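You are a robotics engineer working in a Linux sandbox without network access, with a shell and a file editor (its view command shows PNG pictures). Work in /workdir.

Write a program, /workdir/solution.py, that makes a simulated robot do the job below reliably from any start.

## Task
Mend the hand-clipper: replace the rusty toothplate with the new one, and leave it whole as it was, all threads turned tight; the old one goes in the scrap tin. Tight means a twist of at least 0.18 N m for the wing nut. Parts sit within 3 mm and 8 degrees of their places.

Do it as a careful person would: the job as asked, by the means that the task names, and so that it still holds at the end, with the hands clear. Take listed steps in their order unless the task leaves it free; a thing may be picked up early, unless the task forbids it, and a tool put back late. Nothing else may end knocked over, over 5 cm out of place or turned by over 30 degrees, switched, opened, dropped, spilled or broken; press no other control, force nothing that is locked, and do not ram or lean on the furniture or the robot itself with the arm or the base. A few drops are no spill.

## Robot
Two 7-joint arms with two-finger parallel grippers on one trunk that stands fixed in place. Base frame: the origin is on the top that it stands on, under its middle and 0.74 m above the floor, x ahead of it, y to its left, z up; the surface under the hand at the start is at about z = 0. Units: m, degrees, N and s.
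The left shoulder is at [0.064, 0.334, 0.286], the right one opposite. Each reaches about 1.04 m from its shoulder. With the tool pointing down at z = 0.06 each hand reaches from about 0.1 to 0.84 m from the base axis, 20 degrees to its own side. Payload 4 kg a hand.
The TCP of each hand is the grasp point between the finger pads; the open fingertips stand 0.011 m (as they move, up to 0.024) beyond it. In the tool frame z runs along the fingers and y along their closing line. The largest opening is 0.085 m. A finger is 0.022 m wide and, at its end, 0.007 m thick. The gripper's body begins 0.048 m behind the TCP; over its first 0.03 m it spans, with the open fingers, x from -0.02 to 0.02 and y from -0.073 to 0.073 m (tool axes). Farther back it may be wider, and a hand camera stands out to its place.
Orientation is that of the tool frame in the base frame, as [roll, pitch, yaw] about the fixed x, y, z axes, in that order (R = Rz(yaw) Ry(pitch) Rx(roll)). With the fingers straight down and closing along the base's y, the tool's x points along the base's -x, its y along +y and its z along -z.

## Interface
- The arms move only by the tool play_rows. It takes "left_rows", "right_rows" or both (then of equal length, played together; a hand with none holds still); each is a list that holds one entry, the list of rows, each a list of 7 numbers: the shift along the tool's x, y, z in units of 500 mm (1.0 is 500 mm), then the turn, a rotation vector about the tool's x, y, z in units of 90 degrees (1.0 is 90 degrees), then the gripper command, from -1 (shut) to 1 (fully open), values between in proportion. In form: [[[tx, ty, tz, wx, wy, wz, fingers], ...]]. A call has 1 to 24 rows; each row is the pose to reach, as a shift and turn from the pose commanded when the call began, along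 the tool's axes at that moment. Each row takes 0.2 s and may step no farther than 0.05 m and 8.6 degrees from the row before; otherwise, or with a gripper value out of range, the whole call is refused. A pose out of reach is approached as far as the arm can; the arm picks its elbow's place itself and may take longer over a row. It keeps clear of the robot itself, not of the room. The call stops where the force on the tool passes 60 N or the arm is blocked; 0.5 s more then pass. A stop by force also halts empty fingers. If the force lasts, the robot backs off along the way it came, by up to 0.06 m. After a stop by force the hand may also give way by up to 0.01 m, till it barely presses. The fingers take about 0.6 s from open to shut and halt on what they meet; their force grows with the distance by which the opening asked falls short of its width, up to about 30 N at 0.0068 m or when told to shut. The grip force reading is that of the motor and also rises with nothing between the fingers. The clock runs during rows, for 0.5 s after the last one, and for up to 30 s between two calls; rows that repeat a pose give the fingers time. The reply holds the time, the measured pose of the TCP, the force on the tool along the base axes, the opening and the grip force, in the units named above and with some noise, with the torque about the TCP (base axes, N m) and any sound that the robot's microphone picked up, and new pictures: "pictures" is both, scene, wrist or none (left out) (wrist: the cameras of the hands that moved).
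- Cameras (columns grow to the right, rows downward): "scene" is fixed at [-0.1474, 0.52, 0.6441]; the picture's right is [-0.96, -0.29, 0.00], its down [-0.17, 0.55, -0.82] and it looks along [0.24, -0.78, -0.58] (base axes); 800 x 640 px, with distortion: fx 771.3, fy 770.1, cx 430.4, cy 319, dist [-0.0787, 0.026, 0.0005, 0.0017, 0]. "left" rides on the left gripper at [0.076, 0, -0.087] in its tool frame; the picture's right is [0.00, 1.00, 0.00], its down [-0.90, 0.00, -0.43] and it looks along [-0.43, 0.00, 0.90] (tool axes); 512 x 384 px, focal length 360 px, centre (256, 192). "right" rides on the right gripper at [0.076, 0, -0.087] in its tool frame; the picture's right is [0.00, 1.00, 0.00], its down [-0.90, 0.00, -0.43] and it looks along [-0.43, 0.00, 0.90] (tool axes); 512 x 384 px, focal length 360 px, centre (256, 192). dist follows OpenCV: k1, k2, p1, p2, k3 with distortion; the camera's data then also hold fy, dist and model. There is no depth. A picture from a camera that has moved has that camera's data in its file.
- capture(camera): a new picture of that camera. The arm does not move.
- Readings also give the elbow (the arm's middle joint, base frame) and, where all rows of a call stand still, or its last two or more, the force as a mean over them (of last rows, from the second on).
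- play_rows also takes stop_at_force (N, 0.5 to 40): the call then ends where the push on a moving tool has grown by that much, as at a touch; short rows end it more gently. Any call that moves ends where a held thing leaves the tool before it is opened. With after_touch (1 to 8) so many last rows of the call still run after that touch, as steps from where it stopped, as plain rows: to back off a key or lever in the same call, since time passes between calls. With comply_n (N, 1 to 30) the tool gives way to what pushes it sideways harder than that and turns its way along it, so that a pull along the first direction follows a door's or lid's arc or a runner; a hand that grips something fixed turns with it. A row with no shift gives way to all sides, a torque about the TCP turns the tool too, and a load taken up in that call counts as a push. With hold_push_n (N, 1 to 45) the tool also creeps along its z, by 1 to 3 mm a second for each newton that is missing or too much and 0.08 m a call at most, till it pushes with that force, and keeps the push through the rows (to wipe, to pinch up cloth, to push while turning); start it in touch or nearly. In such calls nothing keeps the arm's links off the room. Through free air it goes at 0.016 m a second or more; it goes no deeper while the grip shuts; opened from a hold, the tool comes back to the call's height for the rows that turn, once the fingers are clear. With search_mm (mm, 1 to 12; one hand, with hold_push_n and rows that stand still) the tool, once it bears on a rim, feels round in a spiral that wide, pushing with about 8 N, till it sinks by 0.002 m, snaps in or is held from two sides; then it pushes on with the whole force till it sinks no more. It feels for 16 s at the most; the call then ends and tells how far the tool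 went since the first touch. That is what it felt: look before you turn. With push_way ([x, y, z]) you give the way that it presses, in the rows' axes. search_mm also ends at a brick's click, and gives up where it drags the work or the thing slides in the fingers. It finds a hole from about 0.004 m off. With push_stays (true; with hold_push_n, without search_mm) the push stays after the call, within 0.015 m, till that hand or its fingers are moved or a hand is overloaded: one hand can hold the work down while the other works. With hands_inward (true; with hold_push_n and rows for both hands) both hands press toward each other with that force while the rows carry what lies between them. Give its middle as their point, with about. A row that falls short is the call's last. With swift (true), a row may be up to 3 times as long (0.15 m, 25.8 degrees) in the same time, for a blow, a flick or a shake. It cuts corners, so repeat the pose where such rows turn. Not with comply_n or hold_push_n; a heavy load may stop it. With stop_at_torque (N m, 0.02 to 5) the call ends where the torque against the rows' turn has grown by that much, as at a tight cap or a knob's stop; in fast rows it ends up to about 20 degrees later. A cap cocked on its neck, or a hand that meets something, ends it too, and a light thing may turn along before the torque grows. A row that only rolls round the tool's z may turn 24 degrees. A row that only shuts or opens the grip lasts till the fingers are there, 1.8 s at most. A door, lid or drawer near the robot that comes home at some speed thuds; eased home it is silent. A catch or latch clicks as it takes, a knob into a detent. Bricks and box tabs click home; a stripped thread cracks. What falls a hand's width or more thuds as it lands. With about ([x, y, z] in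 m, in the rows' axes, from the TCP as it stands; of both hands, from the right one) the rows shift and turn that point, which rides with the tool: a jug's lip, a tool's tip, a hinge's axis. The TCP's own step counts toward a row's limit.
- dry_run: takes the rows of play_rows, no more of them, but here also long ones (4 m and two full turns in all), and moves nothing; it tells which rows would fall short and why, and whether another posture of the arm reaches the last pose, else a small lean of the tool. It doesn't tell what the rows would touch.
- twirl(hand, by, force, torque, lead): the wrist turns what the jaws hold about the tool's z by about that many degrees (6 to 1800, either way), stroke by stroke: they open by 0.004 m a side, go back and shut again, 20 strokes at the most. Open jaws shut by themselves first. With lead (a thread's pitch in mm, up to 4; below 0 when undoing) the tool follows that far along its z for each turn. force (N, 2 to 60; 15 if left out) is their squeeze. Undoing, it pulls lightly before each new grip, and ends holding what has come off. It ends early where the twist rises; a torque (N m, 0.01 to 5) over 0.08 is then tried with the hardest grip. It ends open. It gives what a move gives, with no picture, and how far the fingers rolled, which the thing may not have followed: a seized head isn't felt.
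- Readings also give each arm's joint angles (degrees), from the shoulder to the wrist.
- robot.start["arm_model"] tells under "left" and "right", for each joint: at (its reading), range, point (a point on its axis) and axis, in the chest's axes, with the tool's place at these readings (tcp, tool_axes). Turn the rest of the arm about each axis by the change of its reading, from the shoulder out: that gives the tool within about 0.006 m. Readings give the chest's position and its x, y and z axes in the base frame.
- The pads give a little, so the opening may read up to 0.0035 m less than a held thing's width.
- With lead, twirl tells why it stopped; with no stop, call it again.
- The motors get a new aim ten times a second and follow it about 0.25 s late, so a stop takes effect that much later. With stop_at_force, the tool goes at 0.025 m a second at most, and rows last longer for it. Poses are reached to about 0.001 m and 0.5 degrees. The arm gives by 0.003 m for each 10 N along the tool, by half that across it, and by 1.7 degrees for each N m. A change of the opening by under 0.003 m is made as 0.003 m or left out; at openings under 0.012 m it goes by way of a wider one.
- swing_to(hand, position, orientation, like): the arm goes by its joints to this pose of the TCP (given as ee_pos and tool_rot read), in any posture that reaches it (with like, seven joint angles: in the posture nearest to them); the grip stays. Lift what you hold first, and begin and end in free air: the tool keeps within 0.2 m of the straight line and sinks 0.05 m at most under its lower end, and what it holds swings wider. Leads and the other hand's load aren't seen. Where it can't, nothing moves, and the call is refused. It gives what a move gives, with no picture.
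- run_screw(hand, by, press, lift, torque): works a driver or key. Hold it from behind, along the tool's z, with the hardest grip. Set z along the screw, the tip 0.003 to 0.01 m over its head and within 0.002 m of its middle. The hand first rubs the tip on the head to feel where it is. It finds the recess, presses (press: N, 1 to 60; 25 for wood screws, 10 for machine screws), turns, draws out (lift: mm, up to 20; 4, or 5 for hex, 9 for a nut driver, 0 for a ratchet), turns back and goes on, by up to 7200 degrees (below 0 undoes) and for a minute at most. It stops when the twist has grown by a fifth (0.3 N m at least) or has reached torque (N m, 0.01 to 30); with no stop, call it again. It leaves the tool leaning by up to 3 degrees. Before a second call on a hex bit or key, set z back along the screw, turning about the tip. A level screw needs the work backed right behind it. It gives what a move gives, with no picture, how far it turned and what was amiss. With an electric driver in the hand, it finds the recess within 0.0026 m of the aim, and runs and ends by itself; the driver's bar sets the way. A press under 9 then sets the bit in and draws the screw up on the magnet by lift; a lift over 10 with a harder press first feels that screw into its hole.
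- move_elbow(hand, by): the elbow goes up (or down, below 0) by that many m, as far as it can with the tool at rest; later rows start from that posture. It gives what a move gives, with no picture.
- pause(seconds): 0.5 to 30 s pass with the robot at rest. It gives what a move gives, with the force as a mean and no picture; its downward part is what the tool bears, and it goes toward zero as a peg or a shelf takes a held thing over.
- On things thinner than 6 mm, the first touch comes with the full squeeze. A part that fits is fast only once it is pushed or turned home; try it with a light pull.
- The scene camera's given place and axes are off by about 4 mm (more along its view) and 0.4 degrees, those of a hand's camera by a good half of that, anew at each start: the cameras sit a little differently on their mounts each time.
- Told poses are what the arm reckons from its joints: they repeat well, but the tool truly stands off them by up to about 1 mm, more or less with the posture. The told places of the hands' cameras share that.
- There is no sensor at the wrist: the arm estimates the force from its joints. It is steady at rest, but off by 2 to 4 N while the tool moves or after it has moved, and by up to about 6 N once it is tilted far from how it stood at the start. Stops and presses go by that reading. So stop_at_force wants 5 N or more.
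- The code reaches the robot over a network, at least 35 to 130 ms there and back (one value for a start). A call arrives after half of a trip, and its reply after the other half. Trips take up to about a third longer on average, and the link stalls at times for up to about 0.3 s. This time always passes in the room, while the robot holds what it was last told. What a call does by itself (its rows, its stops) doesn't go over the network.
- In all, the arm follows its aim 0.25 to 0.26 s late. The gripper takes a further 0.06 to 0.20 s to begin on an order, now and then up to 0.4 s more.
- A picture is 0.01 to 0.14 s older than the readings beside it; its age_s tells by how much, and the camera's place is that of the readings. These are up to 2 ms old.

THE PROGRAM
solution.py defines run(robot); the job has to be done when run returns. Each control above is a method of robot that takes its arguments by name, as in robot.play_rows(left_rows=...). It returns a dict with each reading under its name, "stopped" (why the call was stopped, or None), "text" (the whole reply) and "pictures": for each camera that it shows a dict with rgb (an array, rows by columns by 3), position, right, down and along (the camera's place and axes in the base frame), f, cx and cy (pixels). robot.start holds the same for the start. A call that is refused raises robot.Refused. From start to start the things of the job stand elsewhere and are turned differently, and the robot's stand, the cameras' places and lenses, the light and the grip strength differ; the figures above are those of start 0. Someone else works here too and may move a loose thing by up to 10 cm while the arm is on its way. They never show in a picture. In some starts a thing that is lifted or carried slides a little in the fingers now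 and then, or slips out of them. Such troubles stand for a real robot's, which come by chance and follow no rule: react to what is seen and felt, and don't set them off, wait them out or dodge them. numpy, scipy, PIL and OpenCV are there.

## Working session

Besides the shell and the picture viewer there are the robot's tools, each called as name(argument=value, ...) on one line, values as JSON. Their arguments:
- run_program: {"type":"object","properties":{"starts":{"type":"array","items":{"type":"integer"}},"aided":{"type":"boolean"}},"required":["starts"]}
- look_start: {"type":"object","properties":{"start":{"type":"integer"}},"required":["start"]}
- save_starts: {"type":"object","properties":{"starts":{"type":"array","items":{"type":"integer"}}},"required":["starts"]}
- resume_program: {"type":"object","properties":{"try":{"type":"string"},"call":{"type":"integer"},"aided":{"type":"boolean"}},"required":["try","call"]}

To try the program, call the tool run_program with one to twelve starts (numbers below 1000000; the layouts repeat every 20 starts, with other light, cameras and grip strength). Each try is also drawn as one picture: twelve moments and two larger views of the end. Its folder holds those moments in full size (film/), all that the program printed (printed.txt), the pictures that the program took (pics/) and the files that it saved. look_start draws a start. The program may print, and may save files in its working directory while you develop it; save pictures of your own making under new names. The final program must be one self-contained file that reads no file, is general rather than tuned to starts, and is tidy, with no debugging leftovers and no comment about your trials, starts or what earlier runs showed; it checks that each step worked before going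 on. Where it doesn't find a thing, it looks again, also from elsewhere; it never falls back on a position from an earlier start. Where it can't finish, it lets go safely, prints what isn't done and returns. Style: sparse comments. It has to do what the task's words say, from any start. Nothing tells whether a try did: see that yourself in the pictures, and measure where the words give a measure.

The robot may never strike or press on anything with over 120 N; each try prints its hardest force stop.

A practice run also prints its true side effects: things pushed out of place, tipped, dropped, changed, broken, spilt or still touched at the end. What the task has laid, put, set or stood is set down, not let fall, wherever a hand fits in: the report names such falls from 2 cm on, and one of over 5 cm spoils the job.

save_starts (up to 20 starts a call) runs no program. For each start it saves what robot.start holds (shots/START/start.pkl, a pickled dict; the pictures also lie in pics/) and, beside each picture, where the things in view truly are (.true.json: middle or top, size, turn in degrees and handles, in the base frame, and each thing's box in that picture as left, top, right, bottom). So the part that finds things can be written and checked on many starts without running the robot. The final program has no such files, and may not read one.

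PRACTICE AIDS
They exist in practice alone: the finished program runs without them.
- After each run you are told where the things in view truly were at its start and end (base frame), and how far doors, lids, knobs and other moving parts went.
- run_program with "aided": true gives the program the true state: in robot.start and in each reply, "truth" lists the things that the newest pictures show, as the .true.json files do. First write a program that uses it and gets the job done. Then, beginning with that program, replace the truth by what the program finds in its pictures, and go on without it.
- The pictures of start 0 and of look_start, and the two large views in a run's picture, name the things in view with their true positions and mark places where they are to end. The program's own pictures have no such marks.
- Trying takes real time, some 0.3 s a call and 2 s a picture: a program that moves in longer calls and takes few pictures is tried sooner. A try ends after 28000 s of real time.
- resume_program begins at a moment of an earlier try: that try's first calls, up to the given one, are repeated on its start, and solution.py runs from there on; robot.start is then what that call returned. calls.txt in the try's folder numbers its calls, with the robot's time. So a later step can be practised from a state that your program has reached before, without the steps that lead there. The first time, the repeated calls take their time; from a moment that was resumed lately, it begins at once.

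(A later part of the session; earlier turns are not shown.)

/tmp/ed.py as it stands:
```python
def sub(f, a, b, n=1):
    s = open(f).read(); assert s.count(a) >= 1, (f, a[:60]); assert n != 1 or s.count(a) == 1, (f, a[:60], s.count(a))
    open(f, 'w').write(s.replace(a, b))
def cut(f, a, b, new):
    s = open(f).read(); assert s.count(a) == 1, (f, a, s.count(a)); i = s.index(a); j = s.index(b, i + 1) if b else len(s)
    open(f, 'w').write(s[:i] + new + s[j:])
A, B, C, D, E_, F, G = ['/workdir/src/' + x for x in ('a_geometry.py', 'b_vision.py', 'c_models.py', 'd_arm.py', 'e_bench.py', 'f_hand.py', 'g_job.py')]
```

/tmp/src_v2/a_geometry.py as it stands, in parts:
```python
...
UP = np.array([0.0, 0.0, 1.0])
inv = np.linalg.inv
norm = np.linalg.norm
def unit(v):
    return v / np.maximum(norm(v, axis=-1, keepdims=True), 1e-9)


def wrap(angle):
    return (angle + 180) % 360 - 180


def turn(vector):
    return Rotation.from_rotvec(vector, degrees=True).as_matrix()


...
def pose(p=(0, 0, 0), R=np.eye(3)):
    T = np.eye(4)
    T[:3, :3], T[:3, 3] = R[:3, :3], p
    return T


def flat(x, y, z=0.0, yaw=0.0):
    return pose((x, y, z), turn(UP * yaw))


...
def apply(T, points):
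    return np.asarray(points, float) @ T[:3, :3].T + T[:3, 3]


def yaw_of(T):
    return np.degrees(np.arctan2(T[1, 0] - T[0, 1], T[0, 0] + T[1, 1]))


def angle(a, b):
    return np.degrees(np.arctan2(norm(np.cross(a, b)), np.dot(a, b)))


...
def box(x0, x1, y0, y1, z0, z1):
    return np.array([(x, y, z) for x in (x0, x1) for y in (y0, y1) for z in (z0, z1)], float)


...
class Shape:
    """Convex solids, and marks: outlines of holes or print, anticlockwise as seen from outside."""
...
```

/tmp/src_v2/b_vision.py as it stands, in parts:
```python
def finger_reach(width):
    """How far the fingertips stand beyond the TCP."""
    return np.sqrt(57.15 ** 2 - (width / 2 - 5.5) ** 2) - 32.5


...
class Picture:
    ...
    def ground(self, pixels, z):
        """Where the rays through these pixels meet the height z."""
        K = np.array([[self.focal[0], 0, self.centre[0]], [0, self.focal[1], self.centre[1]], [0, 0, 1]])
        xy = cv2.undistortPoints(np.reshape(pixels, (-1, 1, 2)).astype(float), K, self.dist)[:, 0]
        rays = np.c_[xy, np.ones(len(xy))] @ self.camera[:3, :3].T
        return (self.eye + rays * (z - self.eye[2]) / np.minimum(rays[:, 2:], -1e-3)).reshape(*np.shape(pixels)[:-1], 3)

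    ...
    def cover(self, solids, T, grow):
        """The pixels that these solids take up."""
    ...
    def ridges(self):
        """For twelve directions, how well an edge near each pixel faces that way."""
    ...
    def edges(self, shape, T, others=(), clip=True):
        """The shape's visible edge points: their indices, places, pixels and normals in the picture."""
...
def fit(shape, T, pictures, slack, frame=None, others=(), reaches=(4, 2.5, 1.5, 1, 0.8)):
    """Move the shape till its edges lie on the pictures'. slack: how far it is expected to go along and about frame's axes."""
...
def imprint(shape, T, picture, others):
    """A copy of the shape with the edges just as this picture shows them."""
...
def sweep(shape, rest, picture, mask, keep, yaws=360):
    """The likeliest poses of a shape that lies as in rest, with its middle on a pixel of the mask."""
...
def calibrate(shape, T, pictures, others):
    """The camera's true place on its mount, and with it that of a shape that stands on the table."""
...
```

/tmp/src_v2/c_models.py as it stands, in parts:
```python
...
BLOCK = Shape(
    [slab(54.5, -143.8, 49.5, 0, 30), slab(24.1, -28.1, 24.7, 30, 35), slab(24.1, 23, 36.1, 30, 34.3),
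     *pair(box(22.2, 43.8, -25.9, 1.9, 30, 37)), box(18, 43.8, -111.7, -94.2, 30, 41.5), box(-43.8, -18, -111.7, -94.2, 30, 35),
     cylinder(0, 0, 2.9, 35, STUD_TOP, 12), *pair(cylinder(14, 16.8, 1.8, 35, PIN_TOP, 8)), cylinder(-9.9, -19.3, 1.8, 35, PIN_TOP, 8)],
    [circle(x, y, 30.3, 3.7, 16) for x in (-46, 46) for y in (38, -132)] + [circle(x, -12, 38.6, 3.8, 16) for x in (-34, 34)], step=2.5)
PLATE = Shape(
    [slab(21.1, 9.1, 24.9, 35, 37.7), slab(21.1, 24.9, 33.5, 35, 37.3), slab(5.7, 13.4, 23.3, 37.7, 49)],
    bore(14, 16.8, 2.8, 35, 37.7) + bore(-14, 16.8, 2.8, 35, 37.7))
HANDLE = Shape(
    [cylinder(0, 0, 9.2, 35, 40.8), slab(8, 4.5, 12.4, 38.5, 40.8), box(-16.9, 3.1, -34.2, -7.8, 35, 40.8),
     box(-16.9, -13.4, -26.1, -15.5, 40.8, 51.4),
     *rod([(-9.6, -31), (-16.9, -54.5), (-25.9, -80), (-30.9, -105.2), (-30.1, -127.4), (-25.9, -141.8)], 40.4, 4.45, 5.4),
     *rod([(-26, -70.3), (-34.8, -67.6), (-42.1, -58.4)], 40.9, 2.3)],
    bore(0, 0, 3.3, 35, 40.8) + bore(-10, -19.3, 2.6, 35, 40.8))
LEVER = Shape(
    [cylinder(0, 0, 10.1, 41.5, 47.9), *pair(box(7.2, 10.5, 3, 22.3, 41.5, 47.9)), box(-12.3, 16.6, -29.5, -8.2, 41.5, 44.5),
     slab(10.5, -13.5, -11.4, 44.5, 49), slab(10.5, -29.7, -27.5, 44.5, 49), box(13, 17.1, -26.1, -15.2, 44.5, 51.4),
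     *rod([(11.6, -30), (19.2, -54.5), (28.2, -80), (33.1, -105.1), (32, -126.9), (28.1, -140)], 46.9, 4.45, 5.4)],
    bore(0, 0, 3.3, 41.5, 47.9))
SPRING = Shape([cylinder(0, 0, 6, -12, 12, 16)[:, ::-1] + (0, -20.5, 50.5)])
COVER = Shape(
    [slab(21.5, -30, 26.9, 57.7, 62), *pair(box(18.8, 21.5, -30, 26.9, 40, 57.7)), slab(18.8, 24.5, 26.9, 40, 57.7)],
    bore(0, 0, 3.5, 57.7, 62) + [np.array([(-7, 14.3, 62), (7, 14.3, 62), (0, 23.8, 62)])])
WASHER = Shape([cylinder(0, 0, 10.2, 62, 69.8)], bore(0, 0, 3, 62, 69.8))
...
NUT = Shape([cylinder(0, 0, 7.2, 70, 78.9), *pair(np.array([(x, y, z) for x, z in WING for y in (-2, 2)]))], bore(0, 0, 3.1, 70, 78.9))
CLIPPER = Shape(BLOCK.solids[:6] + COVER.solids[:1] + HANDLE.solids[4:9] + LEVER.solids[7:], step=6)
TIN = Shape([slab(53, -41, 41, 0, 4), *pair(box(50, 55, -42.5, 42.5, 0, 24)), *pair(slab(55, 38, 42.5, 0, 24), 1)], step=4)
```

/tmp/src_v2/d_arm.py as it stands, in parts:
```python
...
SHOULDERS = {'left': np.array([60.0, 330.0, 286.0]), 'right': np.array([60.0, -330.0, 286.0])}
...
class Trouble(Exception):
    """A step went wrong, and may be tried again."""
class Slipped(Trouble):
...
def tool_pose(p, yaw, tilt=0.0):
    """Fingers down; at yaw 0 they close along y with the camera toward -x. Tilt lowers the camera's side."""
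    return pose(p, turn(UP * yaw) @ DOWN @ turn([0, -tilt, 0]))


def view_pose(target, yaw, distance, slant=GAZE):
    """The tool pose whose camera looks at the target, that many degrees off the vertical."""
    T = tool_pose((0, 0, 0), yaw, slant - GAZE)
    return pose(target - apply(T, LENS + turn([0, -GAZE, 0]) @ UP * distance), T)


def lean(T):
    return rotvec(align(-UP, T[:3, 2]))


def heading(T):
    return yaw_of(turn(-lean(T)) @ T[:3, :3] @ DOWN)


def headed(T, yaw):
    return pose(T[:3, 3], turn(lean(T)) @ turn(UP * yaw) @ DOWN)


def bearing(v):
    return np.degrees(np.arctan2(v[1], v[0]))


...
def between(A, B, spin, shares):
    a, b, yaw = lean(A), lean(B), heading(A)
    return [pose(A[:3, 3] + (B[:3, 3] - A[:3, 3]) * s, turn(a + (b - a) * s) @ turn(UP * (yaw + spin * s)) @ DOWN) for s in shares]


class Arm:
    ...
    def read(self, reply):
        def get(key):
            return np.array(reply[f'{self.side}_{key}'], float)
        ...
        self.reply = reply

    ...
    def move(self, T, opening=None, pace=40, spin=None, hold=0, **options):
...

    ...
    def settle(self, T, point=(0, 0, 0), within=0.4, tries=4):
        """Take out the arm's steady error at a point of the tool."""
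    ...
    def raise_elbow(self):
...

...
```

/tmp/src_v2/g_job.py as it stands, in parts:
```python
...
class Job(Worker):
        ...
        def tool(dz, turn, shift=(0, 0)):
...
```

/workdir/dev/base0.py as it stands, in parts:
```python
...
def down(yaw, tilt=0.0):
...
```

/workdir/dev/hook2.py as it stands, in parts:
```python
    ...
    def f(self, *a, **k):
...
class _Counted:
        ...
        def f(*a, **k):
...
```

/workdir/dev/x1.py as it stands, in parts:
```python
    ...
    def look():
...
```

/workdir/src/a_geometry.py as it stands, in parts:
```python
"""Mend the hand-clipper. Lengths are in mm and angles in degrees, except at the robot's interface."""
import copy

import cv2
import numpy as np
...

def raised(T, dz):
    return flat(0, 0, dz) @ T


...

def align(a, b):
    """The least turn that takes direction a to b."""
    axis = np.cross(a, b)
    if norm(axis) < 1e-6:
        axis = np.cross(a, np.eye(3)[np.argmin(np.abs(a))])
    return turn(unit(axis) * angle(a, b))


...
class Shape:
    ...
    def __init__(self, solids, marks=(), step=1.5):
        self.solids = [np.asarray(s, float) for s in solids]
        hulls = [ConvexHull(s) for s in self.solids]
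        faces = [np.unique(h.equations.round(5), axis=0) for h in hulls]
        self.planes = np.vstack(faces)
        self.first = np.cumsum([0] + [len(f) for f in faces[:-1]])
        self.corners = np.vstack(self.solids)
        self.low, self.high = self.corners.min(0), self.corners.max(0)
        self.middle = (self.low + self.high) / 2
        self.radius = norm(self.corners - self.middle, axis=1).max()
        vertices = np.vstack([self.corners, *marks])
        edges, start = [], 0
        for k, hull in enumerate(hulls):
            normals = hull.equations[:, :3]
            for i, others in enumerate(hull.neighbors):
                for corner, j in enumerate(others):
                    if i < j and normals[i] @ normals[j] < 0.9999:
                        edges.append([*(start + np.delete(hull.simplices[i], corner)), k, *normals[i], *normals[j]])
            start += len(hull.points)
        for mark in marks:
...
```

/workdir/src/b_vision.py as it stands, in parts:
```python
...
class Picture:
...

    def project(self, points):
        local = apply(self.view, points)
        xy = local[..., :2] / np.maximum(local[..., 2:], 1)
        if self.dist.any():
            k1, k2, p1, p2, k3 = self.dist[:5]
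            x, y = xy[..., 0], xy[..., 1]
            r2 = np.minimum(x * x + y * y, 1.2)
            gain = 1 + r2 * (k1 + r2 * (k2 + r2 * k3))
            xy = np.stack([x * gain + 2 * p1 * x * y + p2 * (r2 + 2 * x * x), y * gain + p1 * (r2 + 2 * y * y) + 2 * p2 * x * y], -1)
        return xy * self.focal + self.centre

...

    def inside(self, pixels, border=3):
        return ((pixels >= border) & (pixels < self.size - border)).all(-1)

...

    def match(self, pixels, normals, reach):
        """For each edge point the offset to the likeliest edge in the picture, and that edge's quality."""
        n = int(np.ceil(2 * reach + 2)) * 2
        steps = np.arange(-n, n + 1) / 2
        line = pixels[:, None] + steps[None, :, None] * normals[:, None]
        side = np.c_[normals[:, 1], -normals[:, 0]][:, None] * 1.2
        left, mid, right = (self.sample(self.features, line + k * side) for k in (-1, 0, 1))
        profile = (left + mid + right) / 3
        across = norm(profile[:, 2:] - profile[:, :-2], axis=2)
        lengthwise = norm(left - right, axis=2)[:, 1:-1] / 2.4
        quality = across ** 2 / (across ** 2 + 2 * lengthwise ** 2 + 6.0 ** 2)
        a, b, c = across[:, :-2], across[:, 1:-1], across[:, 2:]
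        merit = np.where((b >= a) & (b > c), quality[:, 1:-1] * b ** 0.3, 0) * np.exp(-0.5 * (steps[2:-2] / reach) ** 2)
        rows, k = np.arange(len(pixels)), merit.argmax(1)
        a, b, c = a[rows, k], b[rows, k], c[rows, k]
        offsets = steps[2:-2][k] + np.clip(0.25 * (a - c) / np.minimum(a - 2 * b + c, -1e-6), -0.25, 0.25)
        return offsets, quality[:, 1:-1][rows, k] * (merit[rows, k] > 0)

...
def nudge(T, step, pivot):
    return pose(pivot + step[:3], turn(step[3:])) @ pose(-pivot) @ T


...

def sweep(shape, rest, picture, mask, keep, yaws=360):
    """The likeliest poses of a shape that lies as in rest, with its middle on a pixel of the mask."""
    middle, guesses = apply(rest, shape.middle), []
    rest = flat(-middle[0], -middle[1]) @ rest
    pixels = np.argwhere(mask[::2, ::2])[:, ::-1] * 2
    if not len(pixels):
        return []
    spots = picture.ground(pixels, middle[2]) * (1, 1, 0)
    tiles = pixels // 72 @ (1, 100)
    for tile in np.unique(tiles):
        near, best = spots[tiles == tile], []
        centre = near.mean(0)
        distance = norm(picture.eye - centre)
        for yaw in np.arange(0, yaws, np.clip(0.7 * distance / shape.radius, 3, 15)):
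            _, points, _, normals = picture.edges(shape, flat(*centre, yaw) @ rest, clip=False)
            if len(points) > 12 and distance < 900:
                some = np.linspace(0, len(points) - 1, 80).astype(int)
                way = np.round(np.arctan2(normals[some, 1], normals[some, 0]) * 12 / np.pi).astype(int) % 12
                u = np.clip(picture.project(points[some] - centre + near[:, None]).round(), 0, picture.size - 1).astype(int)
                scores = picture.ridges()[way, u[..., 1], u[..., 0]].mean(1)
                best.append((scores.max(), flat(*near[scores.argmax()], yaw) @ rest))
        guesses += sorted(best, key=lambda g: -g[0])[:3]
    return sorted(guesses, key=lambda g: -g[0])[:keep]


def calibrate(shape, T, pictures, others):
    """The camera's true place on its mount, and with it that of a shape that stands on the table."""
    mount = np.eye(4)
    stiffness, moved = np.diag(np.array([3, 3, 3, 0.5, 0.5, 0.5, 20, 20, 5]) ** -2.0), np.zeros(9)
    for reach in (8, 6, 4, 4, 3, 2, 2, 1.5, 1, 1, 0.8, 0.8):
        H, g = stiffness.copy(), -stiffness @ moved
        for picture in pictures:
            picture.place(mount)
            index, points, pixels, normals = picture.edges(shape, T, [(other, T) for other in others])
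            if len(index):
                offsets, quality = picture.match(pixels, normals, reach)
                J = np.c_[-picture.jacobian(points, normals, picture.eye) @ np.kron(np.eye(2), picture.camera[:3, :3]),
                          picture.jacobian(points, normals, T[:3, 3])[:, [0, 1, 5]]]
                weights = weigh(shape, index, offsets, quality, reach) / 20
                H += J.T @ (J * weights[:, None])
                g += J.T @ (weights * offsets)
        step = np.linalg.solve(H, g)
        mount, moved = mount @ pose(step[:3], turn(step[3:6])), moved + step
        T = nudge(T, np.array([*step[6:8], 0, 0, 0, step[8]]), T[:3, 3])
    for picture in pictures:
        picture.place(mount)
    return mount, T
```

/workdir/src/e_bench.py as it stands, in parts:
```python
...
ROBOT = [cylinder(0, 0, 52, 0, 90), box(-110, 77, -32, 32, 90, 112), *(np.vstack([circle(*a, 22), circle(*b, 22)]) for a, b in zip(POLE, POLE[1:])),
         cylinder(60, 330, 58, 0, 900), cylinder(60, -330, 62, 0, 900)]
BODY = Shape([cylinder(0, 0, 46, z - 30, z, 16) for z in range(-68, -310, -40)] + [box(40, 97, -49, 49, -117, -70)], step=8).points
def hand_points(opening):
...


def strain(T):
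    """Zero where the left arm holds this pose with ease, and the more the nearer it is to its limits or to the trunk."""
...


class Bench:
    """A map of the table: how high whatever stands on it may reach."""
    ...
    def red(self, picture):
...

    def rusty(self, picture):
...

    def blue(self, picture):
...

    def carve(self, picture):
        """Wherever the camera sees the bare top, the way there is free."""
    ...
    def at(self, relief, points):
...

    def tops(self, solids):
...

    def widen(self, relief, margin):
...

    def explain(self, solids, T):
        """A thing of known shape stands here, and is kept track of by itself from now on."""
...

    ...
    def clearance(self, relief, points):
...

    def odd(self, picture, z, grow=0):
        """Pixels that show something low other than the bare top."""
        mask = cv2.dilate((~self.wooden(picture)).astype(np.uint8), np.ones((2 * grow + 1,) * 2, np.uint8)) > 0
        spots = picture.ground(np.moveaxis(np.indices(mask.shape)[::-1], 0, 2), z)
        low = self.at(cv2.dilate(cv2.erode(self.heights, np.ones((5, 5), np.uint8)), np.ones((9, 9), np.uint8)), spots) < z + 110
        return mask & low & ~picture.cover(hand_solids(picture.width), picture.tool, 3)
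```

```bash
cd /workdir; cat > /tmp/e.py <<'EOF'
exec(open('/tmp/ed.py').read())
sub(A, "import copy\n", "import copy\nimport itertools\n")
sub(A, """def raised(T, dz):""", """def about(point, R):
    return pose(point, R) @ pose(-point)


def raised(T, dz):""")
sub(A, """def align(a, b):""", """def tilt_of(T):
    return angle(T[:3, 2], UP)


def align(a, b):""")
sub(A, """        self.radius = norm(self.corners - self.middle, axis=1).max()
""", """        self.radius = norm(self.corners - self.middle, axis=1).max()
        self.inner = np.vstack([(s + s.mean(0)) / 2 for s in self.solids])
""")
sub(B, """    def project(self, points):""", """    def painted(self, mask):
        \"\"\"The same view, showing only this mask.\"\"\"
        other = copy.copy(self)
        other.features, other.cached = cv2.GaussianBlur(np.dstack([mask] * 3).astype(np.float32) * 40, (0, 0), 1.2), None
        return other

    def project(self, points):""")
sub(B, """    def inside(self, pixels, border=3):""", """    def spots(self, z):
        return self.ground(np.moveaxis(np.indices(self.size[::-1])[::-1], 0, 2), z)

    def scale(self, point):
        \"\"\"mm for each pixel.\"\"\"
        return apply(self.view, point)[2] / self.focal[0]

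    def inside(self, pixels, border=3):""")
sub(B, """    def match(self, pixels, normals, reach):""", """    def rate(self, shape, T, shifts):
        \"\"\"Roughly how well the shape fits the picture at each of these shifts from T.\"\"\"
        _, points, _, normals = self.edges(shape, T, clip=False)
        if len(points) < 12:
            return np.zeros(len(shifts))
        some = np.linspace(0, len(points) - 1, 80).astype(int)
        way = np.round(np.arctan2(normals[some, 1], normals[some, 0]) * 12 / np.pi).astype(int) % 12
        u = np.clip(self.project(points[some] + shifts[:, None]).round(), 0, self.size - 1).astype(int)
        return self.ridges()[way, u[..., 1], u[..., 0]].mean(1)

    def match(self, pixels, normals, reach):""")
cut(B, "def sweep(", "def calibrate(", '''def sweep(shape, rest, picture, mask, keep, yaws=360, stride=2):
    """The likeliest poses of a shape that lies as in rest, with its middle on a pixel of the mask."""
    middle, guesses = apply(rest, shape.middle), []
    rest = flat(-middle[0], -middle[1]) @ rest
    pixels = np.argwhere(mask[::stride, ::stride])[:, ::-1] * stride
    if not len(pixels):
        return []
    spots = picture.ground(pixels, middle[2]) * (1, 1, 0)
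    tiles = pixels // (36 * stride) @ (1, 100)
    for tile in np.unique(tiles):
        near, best = spots[tiles == tile], []
        centre = near.mean(0)
        distance = norm(picture.eye - centre)
        if distance < 900:
            for yaw in np.arange(0, yaws, np.clip(0.35 * stride * distance / shape.radius, 3, 15)):
                scores = picture.rate(shape, flat(*centre, yaw) @ rest, near - centre)
                best.append((scores.max(), flat(*near[scores.argmax()], yaw) @ rest))
        guesses += sorted(best, key=lambda g: -g[0])[:3]
    return sorted(guesses, key=lambda g: -g[0])[:keep]


def triangulate(shape, T, pictures):
    """Moves the shape along the first camera's line of sight to where the others see it best."""
    shifts = np.outer(np.arange(-20, 21), unit(apply(T, shape.middle) - pictures[0].eye))
    return pose(shifts[sum(p.rate(shape, T, shifts) for p in pictures[1:]).argmax()]) @ T


''')
sub(B, "    return pose(pivot + step[:3], turn(step[3:])) @ pose(-pivot) @ T", "    return pose(step[:3]) @ about(pivot, turn(step[3:])) @ T")
sub(E_, """        spots = picture.ground(np.moveaxis(np.indices(mask.shape)[::-1], 0, 2), z)
        low = self.at(cv2.dilate(cv2.erode(self.heights, np.ones((5, 5), np.uint8)), np.ones((9, 9), np.uint8)), spots) < z + 110
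""", """        low = self.at(cv2.dilate(cv2.erode(self.heights, np.ones((5, 5), np.uint8)), np.ones((9, 9), np.uint8)), picture.spots(z)) < z + 110
""")
EOF
python /tmp/e.py; rm src/f_hand.py
cat > src/f1_parts.py <<'EOF'


class Pinch:
    """A way to take a part: where the fingertips go, at which yaws, the part's width there and the opening for it."""

    def __init__(self, tip, yaws, width, opening):
        self.tip, self.yaws, self.width, self.opening = np.array(tip, float), yaws, width, opening

    def grip(self, yaw, tilt=0):
        return tool_pose(self.tip + UP * 10 * abs(np.sin(np.radians(tilt))), yaw, tilt) @ flat(0, 0, -finger_reach(self.width))


class Part:
    """entry: how far over its seat its hole meets the stud or pins. bias: how far toward the teeth it is best seated.
    turns, rolls: turns about z and x that leave it the same. The first pinch is the usual one; the others serve when it has fallen."""

    def __init__(self, name, shape, entry, pinches, turns=(0,), rolls=(0,), bias=0.0):
        self.name, self.shape, self.entry, self.turns, self.rolls, self.bias = name, shape, entry, turns, rolls, bias
        self.usual, *self.others = [Pinch(*p) for p in pinches]
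        self.pinch, self.held, self.carrier, self.offset = self.usual, shape, None, None
        self.fitted = self.faulty = self.lost = self.astray = self.slid = False
        self.failures = 0

    @property
    def place(self):
        return self.offset if self.carrier is None else self.carrier.place @ self.offset

    @property
    def middle(self):
        return apply(self.place, self.shape.middle)

    def set(self, place, carrier=None):
        self.carrier, self.offset = carrier, place if carrier is None else inv(carrier.place) @ place

    def grips(self):
        """Ways to take it as it lies: how awkward each is, its pinch, and the tool's pose on the part."""
        for yaw, tilt in itertools.product(self.usual.yaws, (0,) if self.fitted else (0, -12, 12, -22, 22, -32, 32, -42)):
            yield abs(tilt) + 20 * bool(tilt), self.usual, self.usual.grip(yaw, tilt)
        for pinch in self.others if self.astray else ():
            for yaw, tilt, side, depth in itertools.product(pinch.yaws, range(-180, 180, 12), (-8, -4, 0, 4, 8), (2, 4, 7)):
                yield 90 - 6 * min(depth, 11 - abs(side)), pinch, tool_pose(pinch.tip, yaw, tilt) @ flat(side, 0, depth - finger_reach(pinch.width))

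    def attitudes(self):
        """The ways it may lean, the likeliest first."""
        tilts = (15, 30) if self.shape.radius > 60 else (25, 180, 110, 55, 85, 145)
        leans = [(tilt, way) for tilt in tilts for way in range(0, 360 // len(self.turns), 45) if tilt < 180 or not way]
        return [np.eye(4)] + [pose(R=turn(turn(UP * way) @ (tilt, 0, 0))) for tilt, way in leans]

    def righted(self, grip, pinch):
        """The most upright pose in which it can be laid down with this grip, by a hand at yaw 0."""
        hand = apply(grip, hand_points(pinch.opening))
        poses = [lying(self.shape, tool_pose((0, 0, 0), 0, tilt) @ inv(grip)) for tilt in range(-55, 45, 5)]
        T = min(poses, key=lambda T: tilt_of(T) + 30 * max(-1.5 - apply(T, hand)[:, 2].min(), 0))
        return T if tilt_of(T) > 10 else lying(self.shape, flat(0, 0, 0, yaw_of(T)))

    def sits(self, seat, high=2.0):
        off = min((inv(seat @ flat(0, 0, 0, yaw)) @ self.place for yaw in self.turns), key=lambda T: abs(yaw_of(T)))
        gap = apply(off, self.shape.middle) - self.shape.middle
        return norm(gap[:2]) < 2.7 and abs(gap[2]) < high and tilt_of(off) < 7 and abs(yaw_of(off)) < max(6, 8 * len(self.turns) - 8)


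def lying(shape, T, z=0.0):
    return raised(T, z - apply(T, shape.corners)[:, 2].min())


def centred(shape, T, spot):
    return flat(*(spot - apply(T, shape.middle))[:2]) @ T


def toothplate(name):
    return Part(name, PLATE, 6, [((0, 18.4, 40.5), (270, 90), 11.6, 24), ((0, 20, 36.4), (90, 270), 42.2, 56), ((0, 21.3, 36.4), (0, 180), 24.4, 38)], bias=1.0)
EOF
cat > src/f2_move.py <<'EOF'


LOOSE = 19  # a loose thing may have been moved anywhere
SURVEY = [(380, 0, 400, 0, -15), (400, 230, 400, 30, -15), (350, 200, 400, 180, 0), (330, 20, 400, 180, -5),
          (450, -110, 370, 180, -12), (300, -130, 400, 180, -10), (240, -120, 400, 90, -22)]


class Mover:
    """Knows the things on the bench, and steers the left hand between them."""

    def __init__(self, robot):
        self.arm, self.idle = Arm(robot, 'left'), Arm(robot, 'right')
        every = range(0, 360, 30)
        self.nut = Part('wing nut', NUT, 8, [((0, 0, 72.5), (0, 180), 14, 45), ((0, 0, 84.5), (90, 270), 32, 46), ((0, 0, 74.5), (0, 180), 14, 28)], (0, 180))
        self.washer = Part('washer', WASHER, 16, [((0, 0, 63.4), every, 20, 34), ((0, 0, 65.9), every, 20, 30)], every, (0, 180))
        self.cover = Part('head cover', COVER, 20.3, [((0, 0, 50), (90, 270), 42.8, 57), ((0, 0, 53), (90, 270), 42.8, 57), ((0, -1.5, 58), (0, 180), 56.9, 72)], bias=0.5)
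        self.spring = Part('spring', SPRING, 7, [((0, -20.5, 52.3), (90, 270), 24, 33), ((0, -20.5, 50.5), (0, 180), 12, 24)], rolls=range(0, 360, 5))
        self.lever = Part('finger lever', LEVER, 36.5, [((17.2, -48, 42.9), (287.3,), 9.3, 20), ((22.7, -64, 46.9), (289.4, 109.4), 9.3, 20)])
        self.handle = Part('thumb handle', HANDLE, 43, [((-14.5, -47, 36.5), (252.7,), 9.3, 20), ((-18.8, -60, 40.4), (250.6, 70.6), 9.3, 20)], bias=-0.7)
        self.old, self.new = toothplate('rusty toothplate'), toothplate('new toothplate')
        self.parts = [self.nut, self.washer, self.cover, self.lever, self.spring, self.handle, self.old, self.new]
        self.bench = self.block = self.tin = None
        self.tours = 0

    def cargo(self):
        return [p for p in self.parts if p.carrier is self.arm or p.carrier and p.carrier.carrier is self.arm]

    def things(self, *skip):
        things = [(BLOCK, self.block), (TIN, self.tin)] + [(p.shape, p.place) for p in self.parts if p not in skip]
        return [(shape, T) for shape, T in things if T is not None]

    def body(self, opening):
        """Points of the hand and of what it holds, in the tool's frame."""
        return np.vstack([hand_points(opening)] + [apply(inv(self.arm.tool) @ p.place, p.shape.points) for p in self.cargo()])

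    def go(self, T, opening=None, **options):
        if self.arm.move(T, opening, **options):
            raise Trouble('the arm did not get where it was sent')

    def routes(self, T):
        """Ways to T as a first pose and legs with their turns: straight, or ever higher, turning on the way or at one point of it."""
        start, spin = self.arm.aim, self.arm.spin(T)
        yield start, [(T, spin)]
        for z in np.arange(max(start[2, 3], T[2, 3]), 430, 14):
            A, B = raised(start, z - start[2, 3]), raised(T, z - T[2, 3])
            yield A, [(B, spin)]
            for via in (A, B, tool_pose((320, 0, z), 0)):
                yield A, [(headed(via, heading(A)), 0), (headed(via, heading(B)), spin), (B, 0)]

    def travel(self, T, opening=None):
        arm = self.arm
        relief, body = np.maximum(self.bench.relief(self.things(*self.cargo()), 12), LOOSE), self.body(opening or arm.width)
        for first, legs in self.routes(T):
            poses = (P for A, (B, spin) in zip([first] + [B for B, _ in legs], legs) for P in between(A, B, spin, np.linspace(0, 1, 30)))
            if all(self.bench.clearance(relief, apply(P, body)) > 8 for P in poses):
                break
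        else:
            raise Trouble('there is no free way')
        if first[2, 3] > arm.aim[2, 3] + 1:
            self.go(first)
        if opening and opening < arm.opening:
            arm.grip(opening)
        for B, spin in legs + [(T, 0)]:
            if not np.allclose(B, arm.aim, atol=0.01):
                self.go(B, opening, spin=spin)

    def hardship(self, T, relief, body, gap=0.5):
        return strain(T) + 20 * np.clip(gap - self.bench.clearance(relief, apply(T, body)), 0, 50)

    def hover(self, T, least, openings=(None,)):
        """Go to the lowest roomy place over T."""
        relief = self.bench.relief(self.things(*self.cargo()), 12)
        for height in range(least, 300, 15):
            for opening in openings:
                if self.bench.clearance(relief, apply(raised(T, height), self.body(opening or self.arm.width))) > 8:
                    return self.travel(raised(T, height), opening)
        raise Trouble('there is no room for the hand')

    def view(self, target, distance, yaw=None):
        """A picture of the target, from the handiest side or from about that yaw."""
        relief, body = self.bench.relief(self.things(*self.cargo()), 18), self.body(85)
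        yaw = heading(self.arm.aim) if yaw is None else yaw
        options = [(abs(wrap(y - yaw)) / 4 + abs(slant - GAZE) + far / 2, view_pose(target, y, distance + far, slant))
                   for y in range(0, 360, 15) for slant in (GAZE, 12, 0, 38, 50) for far in (0, 50, 120)]
        T = min(options, key=lambda o: o[0] + 3 * self.hardship(o[1], relief, body, 12))[1]
        self.travel(T, None if self.cargo() else 85)
        return self.arm.picture()

    def tour(self):
        arm, pictures, shift = self.arm, [], (0, 30, -30)[self.tours % 3]
        self.tours += 1
        if arm.aim[2, 3] < 339:
            arm.move(raised(arm.aim, 340 - arm.aim[2, 3]))
        for x, y, z, yaw, tilt in SURVEY:
            arm.move(tool_pose((x + shift, y - shift, z), yaw, tilt), None if self.cargo() else 85)
            arm.raise_elbow()
            pictures.append(arm.picture())
        return pictures
EOF
cat > src/f3_find.py <<'EOF'


LEVEL, FREE = (3, 3, 0, 0, 0, 5), (3, 3, 3, 6, 6, 6)


class Finder(Mover):
    """Finds the things in the hand camera's pictures."""
    surveyed = False

    def screens(self, part):
        """The other things that may hide some of this one."""
        return [(s, T) for s, T in self.things(part) if norm(apply(T, s.middle) - part.middle) < s.radius + part.shape.radius + 40]

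    def showing(self, part, picture):
        """The spring's outline shows best by its colour."""
        return picture.painted(self.bench.blue(picture)) if part is self.spring else picture

    def miss(self, part, why):
        part.lost = True
        raise Trouble(f'the {part.name} {why}')

    def find_tin(self, pictures):
        fits = []
        for picture in pictures:
            mask = ndimage.binary_fill_holes(self.bench.red(picture) | self.bench.rusty(picture))
            mask = cv2.erode(mask.astype(np.uint8), np.ones((21, 21), np.uint8)) > 0
            fits += [fit(TIN, T, [picture], (8, 8, 0, 0, 0, 8), others=[(p.shape, p.place) for p in self.cargo()]) + (score,)
                     for score, T in sweep(TIN, np.eye(4), picture, mask, 2, 180)]
        T, score, _ = max(fits, key=lambda f: f[1] + f[2], default=(None, 0, 0))
        if score > 0.3:
            self.tin = T
            self.bench.explain(TIN.solids, T)
        return score > 0.3

    def find_clipper(self, pictures):
        for picture in pictures:
            for _, T in sweep(CLIPPER, np.eye(4), picture, self.bench.odd(picture, 31, 8), 2):
                T, score = fit(CLIPPER, T, [picture], (8, 8, 0, 0, 0, 8))
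                if score > 0.5:
                    self.block = T
                    self.bench.explain(BLOCK.solids, T)
                    return True
        return False

    def survey(self):
        arm, idle = self.arm, self.idle
        idle.move(raised(idle.aim, max(340 - idle.aim[2, 3], 0)))
        now = bearing(idle.aim[:3, 3] - SHOULDERS['right'])
        for way in (now, -80):
            idle.move(tool_pose(SHOULDERS['right'] + turn(UP * way) @ (300, 0, 114), heading(idle.aim) + way - now))
        idle.raise_elbow()
        pictures = self.tour()
        self.bench = Bench(pictures)
        if not (self.find_clipper(pictures[::-1]) and self.find_tin(pictures)):
            raise Trouble('the clipper or the tin is not to be seen')
        for part in self.parts[:-1]:
            part.set(self.block)
        close = [self.view(apply(self.block, (0, -15, 40)), 215, yaw_of(self.block) + yaw) for yaw in (90, 0, 180, 255)]
        arm.mount, self.block = calibrate(BLOCK, self.block, close + pictures, (COVER, HANDLE, LEVER, PLATE, WASHER, NUT))
        for part in self.parts[:-1]:
            part.set(self.block)
            part.fitted = True
        self.spring.set(self.block, self.lever)
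        for picture in close:
            self.bench.carve(picture)
        self.find_tin(pictures)
        self.new.lost = not self.search(self.new, pictures)
        self.surveyed = True

    def strange(self, part, picture):
        """Pixels of low things other than the known ones."""
        if part is self.spring:
            return self.bench.blue(picture) & self.bench.odd(picture, 8)
        mask = self.bench.odd(picture, 8, 2) & (self.bench.at(self.bench.widen(self.bench.heights, 15), picture.spots(8)) < 130)
        for shape, T in self.things(*self.kin(part)) + [(Shape(ROBOT, step=500), np.eye(4))]:
            mask &= ~picture.cover(shape.solids, T, 0)
        return mask

    def kin(self, part):
        return [part] + [p for p in self.parts if p.carrier is part]

    def search(self, part, pictures):
        """Looks all over these pictures for a part that stands on the table."""
        shape = part.shape
        fits = [fit(shape, T, [p], LEVEL) for p in pictures for _, T in sweep(shape, lying(shape, np.eye(4)), p, self.strange(part, p), 5)]
        fits = sorted([f for f in fits if f[1] > 0.45], key=lambda f: -f[1])[:8]
        fits = [fit(shape, T, pictures, LEVEL, others=self.things(part)) for T, _ in fits]
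        T, score = max(fits, key=lambda f: f[1], default=(None, 0))
        if score > 0.3:
            part.set(T)
            self.bench.explain(shape.solids, T)
        return score > 0.3

    def spot(self, part, picture):
        """Looks for a part round its last known place."""
        guesses, slack, picture = [part.place], LEVEL, self.showing(part, picture)
        if not part.fitted:
            mask = picture.cover([part.shape.middle + box(-7, 7, -7, 7, -1, 1)], part.place, 0)
            guesses += [T for _, T in sweep(part.shape, part.place, picture, mask, 6, 360 if part.astray else 360 // len(part.turns))]
        elif part is self.nut:
            guesses, slack = [self.block @ flat(0, 0, z, yaw) for z in (0, 2.5, 5, 7.5) for yaw in range(0, 180, 15)], (0.1, 0.1, 2, 0, 0, 8)
        T, score = max((fit(part.shape, T, [picture], slack, others=self.screens(part)) for T in guesses), key=lambda f: f[1])
        seen = score > (0.25 if part.astray or part is self.spring else 0.4)
        if seen:
            part.set(T, part.carrier)
        return seen

    def blobs(self, part, pictures, last):
        """Where these pictures show something strange, the nearest to the last place first."""
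        found = []
        for picture in pictures:
            mask = cv2.erode(self.strange(part, picture).astype(np.uint8), np.ones((3, 3) if part is self.spring else (9, 9), np.uint8))
            _, _, stats, middles = cv2.connectedComponentsWithStats(mask)
            for area, pixel in zip(stats[1:, cv2.CC_STAT_AREA], middles[1:]):
                spot = picture.ground(pixel, 8)
                if 50 < area * picture.scale(spot) ** 2 < 5000 and norm(spot - picture.eye) < 700 and all(norm(spot - s) > 30 for s in found):
                    found.append(spot)
        return sorted(found, key=lambda s: norm(s - last))

    def leads(self, part):
        """Places worth a close look, and how far round each to look."""
        last, reach = self.block[:3, 3] if part.place is None else part.middle, 15 + part.shape.radius
        last = np.array([*last[:2], min(last[2], 20)])
        for spot in self.blobs(part, [self.view(last, 360)], last)[:1]:
            yield spot, reach
        yield last, 130
        for spot in self.blobs(part, self.tour(), last)[:5]:
            yield spot, reach
        yield apply(self.block, (0, -45, 30)), 130
        yield self.tin[:3, 3], 80

    def plausible(self, part, T, picture):
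        """Whether the part could lie there, and is of the right colour."""
        inner = apply(T, part.shape.inner)
        buried = inner[:, 2] < -1
        for shape, S in self.things(*self.kin(part)):
            buried |= shape.depth(apply(inv(S), inner)) > 0.5
        rust = (self.bench.rusty(picture) & picture.cover(part.shape.solids, T, 0)).sum() * picture.scale(inner.mean(0)) ** 2
        return buried.mean() < 0.12 and (part.shape is not PLATE or (rust > 130) == (part is self.old))

    def discern(self, part, target, reach, pictures):
        """The pose near the target, however the part leans and whatever it lies on, that best fits these pictures, and its score."""
        shape, others, shown = part.shape, self.things(*self.kin(part)), [self.showing(part, p) for p in pictures]
        under = self.bench.tops([apply(T, s) for other, T in others for s in other.solids])
        odd = self.bench.blue(pictures[0]) if part is self.spring else self.bench.odd(pictures[0], 8, 6)
        masks = {}
        for z in (0, 32, 58):
            spots = pictures[0].spots(z + 6)
            borne = self.bench.at(under, spots) < 25 if z == 0 else self.bench.at(self.bench.widen(under, 9), spots) > z - 12
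            masks[z] = odd & borne & (norm((spots - target)[..., :2], axis=2) < reach)
        best = None, 0.0
        for attitude in part.attitudes():
            guesses = [T for z, mask in masks.items() for _, T in sweep(shape, lying(shape, attitude, z), shown[0], mask, 4, stride=3)]
            for T in guesses:
                T, score = fit(shape, T, shown[:1], FREE)
                if score > 0.3:
                    T, score = fit(shape, triangulate(shape, T, shown), shown, FREE, others=others)
                    if score > best[1] and self.plausible(part, T, pictures[0]):
                        best = T, score
            if best[1] > 0.55:
                break
        return best

    def recover(self, part):
        """Finds a part that has been moved or has fallen, and how it lies."""
        for target, reach in self.leads(part):
            yaw = heading(self.arm.aim)
            way = -np.sign(self.arm.joints[6]) or 1
            pictures = [self.view(target, 225, yaw - way * swing) for swing in (0, 65, 130)]
            T, score = self.discern(part, target, reach, pictures)
            if score > 0.4:
                break
        else:
            raise Trouble(f'the {part.name} is not to be seen')
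        shape = part.shape
        T = min((T @ about(shape.middle, turn([roll, 0, 0])) for roll in part.rolls), key=tilt_of)
        low = apply(T, shape.corners)[:, 2].min()
        standing = tilt_of(T) < 8 and low < 2.5
        if standing:
            T = centred(shape, lying(shape, flat(0, 0, 0, yaw_of(T))), apply(T, shape.middle))
        part.set(lying(shape, T) if low < 1.5 else T)
        self.bench.explain(shape.solids, part.place)
        part.fitted = part.sits(self.lever.place if part is self.spring else self.block, 10 if part is self.nut else 2)
        part.lost, part.faulty, part.astray = False, False, not (standing or part.fitted)
        if part is self.spring and part.fitted:
            part.set(self.lever.place, self.lever)
        if part is self.lever and not self.sprung(pictures[-1]):
            self.spring.lost = True

    def sprung(self, picture):
        """Whether the spring, if it is thought to ride in the lever, is seen there."""
        spring = self.spring
        if spring.carrier is self.lever:
            there = self.spot(spring, picture) and spring.sits(self.lever.place)
            spring.set(self.lever.place, self.lever if there else None)
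            spring.fitted = there
            return there
        return True
EOF
cat > src/f4_hand.py <<'EOF'


class Handler(Finder):
    """Picks the parts up and lays them down."""
    straight = False

    def effort(self, T, pinch, tight, wide):
        return self.hardship(T, tight, hand_points(pinch.opening)) + self.hardship(T, wide, BODY, 8)

    def choose_grip(self, part):
        loose = self.kin(part) + [p for p in self.parts if p.fitted and part.fitted]
        things = [t for t in self.things(*loose) if not (part.fitted and t[0] is BLOCK)]
        tight, wide = self.bench.relief(things, 3), self.bench.relief(things, 12)
        options = []
        for cost, pinch, grip in part.grips():
            T = part.place @ grip
            slant, slope = norm(lean(T)), abs(90 - angle(T[:3, 1], UP))
            if slant < 58:
                cost += self.effort(T, pinch, tight, wide) + abs(wrap(heading(T) - heading(self.arm.aim))) / 40
                options.append((cost + max(slant - 42, 0) + 2 * max(slope - 15, 0), pinch, grip))
        best = 900, None, None
        for cost, pinch, grip in sorted(options, key=lambda o: o[0]):
            if cost < best[0]:
                best = min(best, (cost + part.astray * tilt_of(part.righted(grip, pinch)), pinch, grip), key=lambda o: o[0])
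        if best[1] is None:
            raise Trouble(f'the {part.name} lies where the fingers do not get at it')
        part.pinch = best[1]
        return part.place @ best[2]

    def approach(self, part, T):
        opening, up = part.pinch.opening, unit(UP - T[:3, 1] * T[2, 1])
        if abs(wrap(heading(T) - heading(self.arm.aim))) > 10 or norm(lean(T) - lean(self.arm.aim)) > 10:
            self.hover(T, 45, (opening,))
        for height, within in ((22, 0.6), (0, 0.4)):
            if self.arm.move(pose(up * height) @ T, opening, pace=5, stop_at_force=8):
                self.go(raised(self.arm.aim, 30))
                raise Trouble(f'the fingers met something beside the {part.name}')
            self.arm.settle(pose(up * height) @ T, within=within)

    def shut(self, part):
        if self.arm.opening:
            self.arm.grip(0)
        if abs(self.arm.width - part.pinch.width + 0.7) > 3:
            self.let_go(part)
            raise Trouble(f'the {part.name} was not between the fingers')

    def let_go(self, part):
        self.arm.grip(part.pinch.opening)
        part.set(part.place)
        self.go(raised(self.arm.aim, 30))

    def reach_for(self, part, choose):
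        """Comes over the part and looks, till it lies where it was thought to."""
        for _ in range(3):
            T, before = choose(part), part.middle
            self.hover(T, 45, (85, 60, part.pinch.opening))
            if not self.spot(part, self.arm.picture()):
                break
            if norm((part.middle - before)[:2]) < 8:
                return choose(part)
        self.miss(part, 'is not where it was')

    def pick(self, part):
        arm = self.arm
        T = self.reach_for(part, self.choose_grip)
        self.approach(part, T)
        self.shut(part)
        picture, others = self.showing(part, arm.picture()), self.screens(part)
        tip, across = apply(part.place, part.pinch.tip), arm.tool[:3, 1]
        shift = across * ((arm.tool[:3, 3] - tip) @ across)
        squeezed, frame = pose(shift) @ about(tip, align(T[:3, 1], across)) @ part.place, flat(*(tip + shift), heading(arm.tool))
        part.set(max((fit(part.shape, S, [picture], (0, 2, 0, 0, 0, 4), frame, others) for S in (squeezed, part.place)), key=lambda f: f[1])[0], arm)
        part.held = imprint(part.shape, part.place, picture, others)
        lift = part.entry + 4 if part.fitted else max(part.entry + 4, 12) if part.astray else 12
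        self.straight = part.pinch is part.usual and norm(lean(T)) < 1 and not part.astray
        part.fitted = part.faulty = part.astray = part.slid = False
        if arm.move(raised(arm.aim, lift), pace=5, stop_at_force=15):
            raise Trouble(f'the {part.name} is stuck')

    def regard(self, part, picture):
        """Sees whether the part has slid in the fingers."""
        if self.arm.width < part.pinch.width - 5:
            raise Slipped(f'the {part.name} is no longer held')
        frame, others = self.arm.tool @ flat(0, 0, finger_reach(part.pinch.width) - 5), self.screens(part)
        pictures, slack = [self.showing(part, picture)], (0.5, 0.1, 2, 0.5, 2, 0.3)
        _, still = fit(part.held, part.place, pictures, (0.05,) * 6, frame, others, (1, 0.8))
        T, slid = max((fit(part.held, raised(part.place, -drop), pictures, slack, frame, others) for drop in (-2, 0, 2, 4, 6, 8)), key=lambda f: f[1])
        if slid > min(still + 0.15, 1.7 * still + 0.01):
            part.set(T, self.arm)
            part.slid = True

    def holding(self, part, goal):
        """The tool pose that brings the held part to goal."""
        return goal @ inv(part.offset)

    def parking(self, part):
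        """A bare spot nearby, from which the part is easy to take again."""
        things, here, level = self.things(*self.cargo()), part.middle, part.righted(inv(part.offset), part.pinch)
        upright = tilt_of(level) < 1
        clear, wide, tight = (self.bench.relief(things, margin) for margin in (33 if upright else 70, 12, 3))
        spots = self.bench.centres[::4, ::4][clear[::4, ::4] == 0]
        spots = spots[(spots[:, 0] > (90 if upright else 220)) & (norm(spots - self.block[:3, 3], axis=1) < 480)]
        hurdles = self.bench.at(clear, here + np.linspace(0, 1, 16)[:, None, None] * (spots - here)).max(0)
        options = [(norm(spot - here) + 2 * max(hurdle - 80, 0) + abs(swing) / 2, spot, swing)
                   for spot, hurdle in zip(spots, hurdles) for swing in range(-180, 180, 30)]
        for _, spot, swing in sorted(options, key=lambda o: o[0]):
            goal = centred(part.shape, flat(0, 0, 0, heading(self.arm.aim) + swing) @ level, spot)
            corners = apply(goal, part.shape.corners)
            if self.bench.at(clear, corners).max() > 0 or corners[:, 0].min() < 90:
                continue
            if self.hardship(self.holding(part, goal), wide, hand_points(part.pinch.opening), -2) > 0:
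                continue
            grips = [goal @ part.usual.grip(yaw) for yaw in part.usual.yaws]
            if not upright or any(self.effort(T, part.usual, tight, wide) + self.hardship(raised(T, 45), wide, hand_points(85), 8) == 0 for T in grips):
                return goal
        raise Trouble('there is no free spot on the table')

    def set_down(self, part, goal):
        """Lowers the part till it is borne, and lets go."""
        self.travel(raised(self.holding(part, goal), 30))
        self.regard(part, self.arm.picture())
        T = self.holding(part, goal)
        touched = self.arm.move(raised(T, 8), pace=5, stop_at_force=7) or self.arm.move(raised(T, -7), pace=2, stop_at_force=5)
        if touched != 'touch' or self.arm.tool[2, 3] > T[2, 3] + 7:
            self.go(raised(self.arm.aim, 20))
            self.bench.carve(self.arm.picture())
            raise Trouble(f'the {part.name} did not come down as it should')
        self.let_go(part)
        part.set(goal)

    def park(self, part):
        """A part that is laid down askew falls toward upright, and is then looked for."""
        goal = self.parking(part)
        self.set_down(part, goal)
        part.lost = tilt_of(goal) > 1 or not self.spot(part, self.arm.picture())
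EOF
```

```text
(no output)
```

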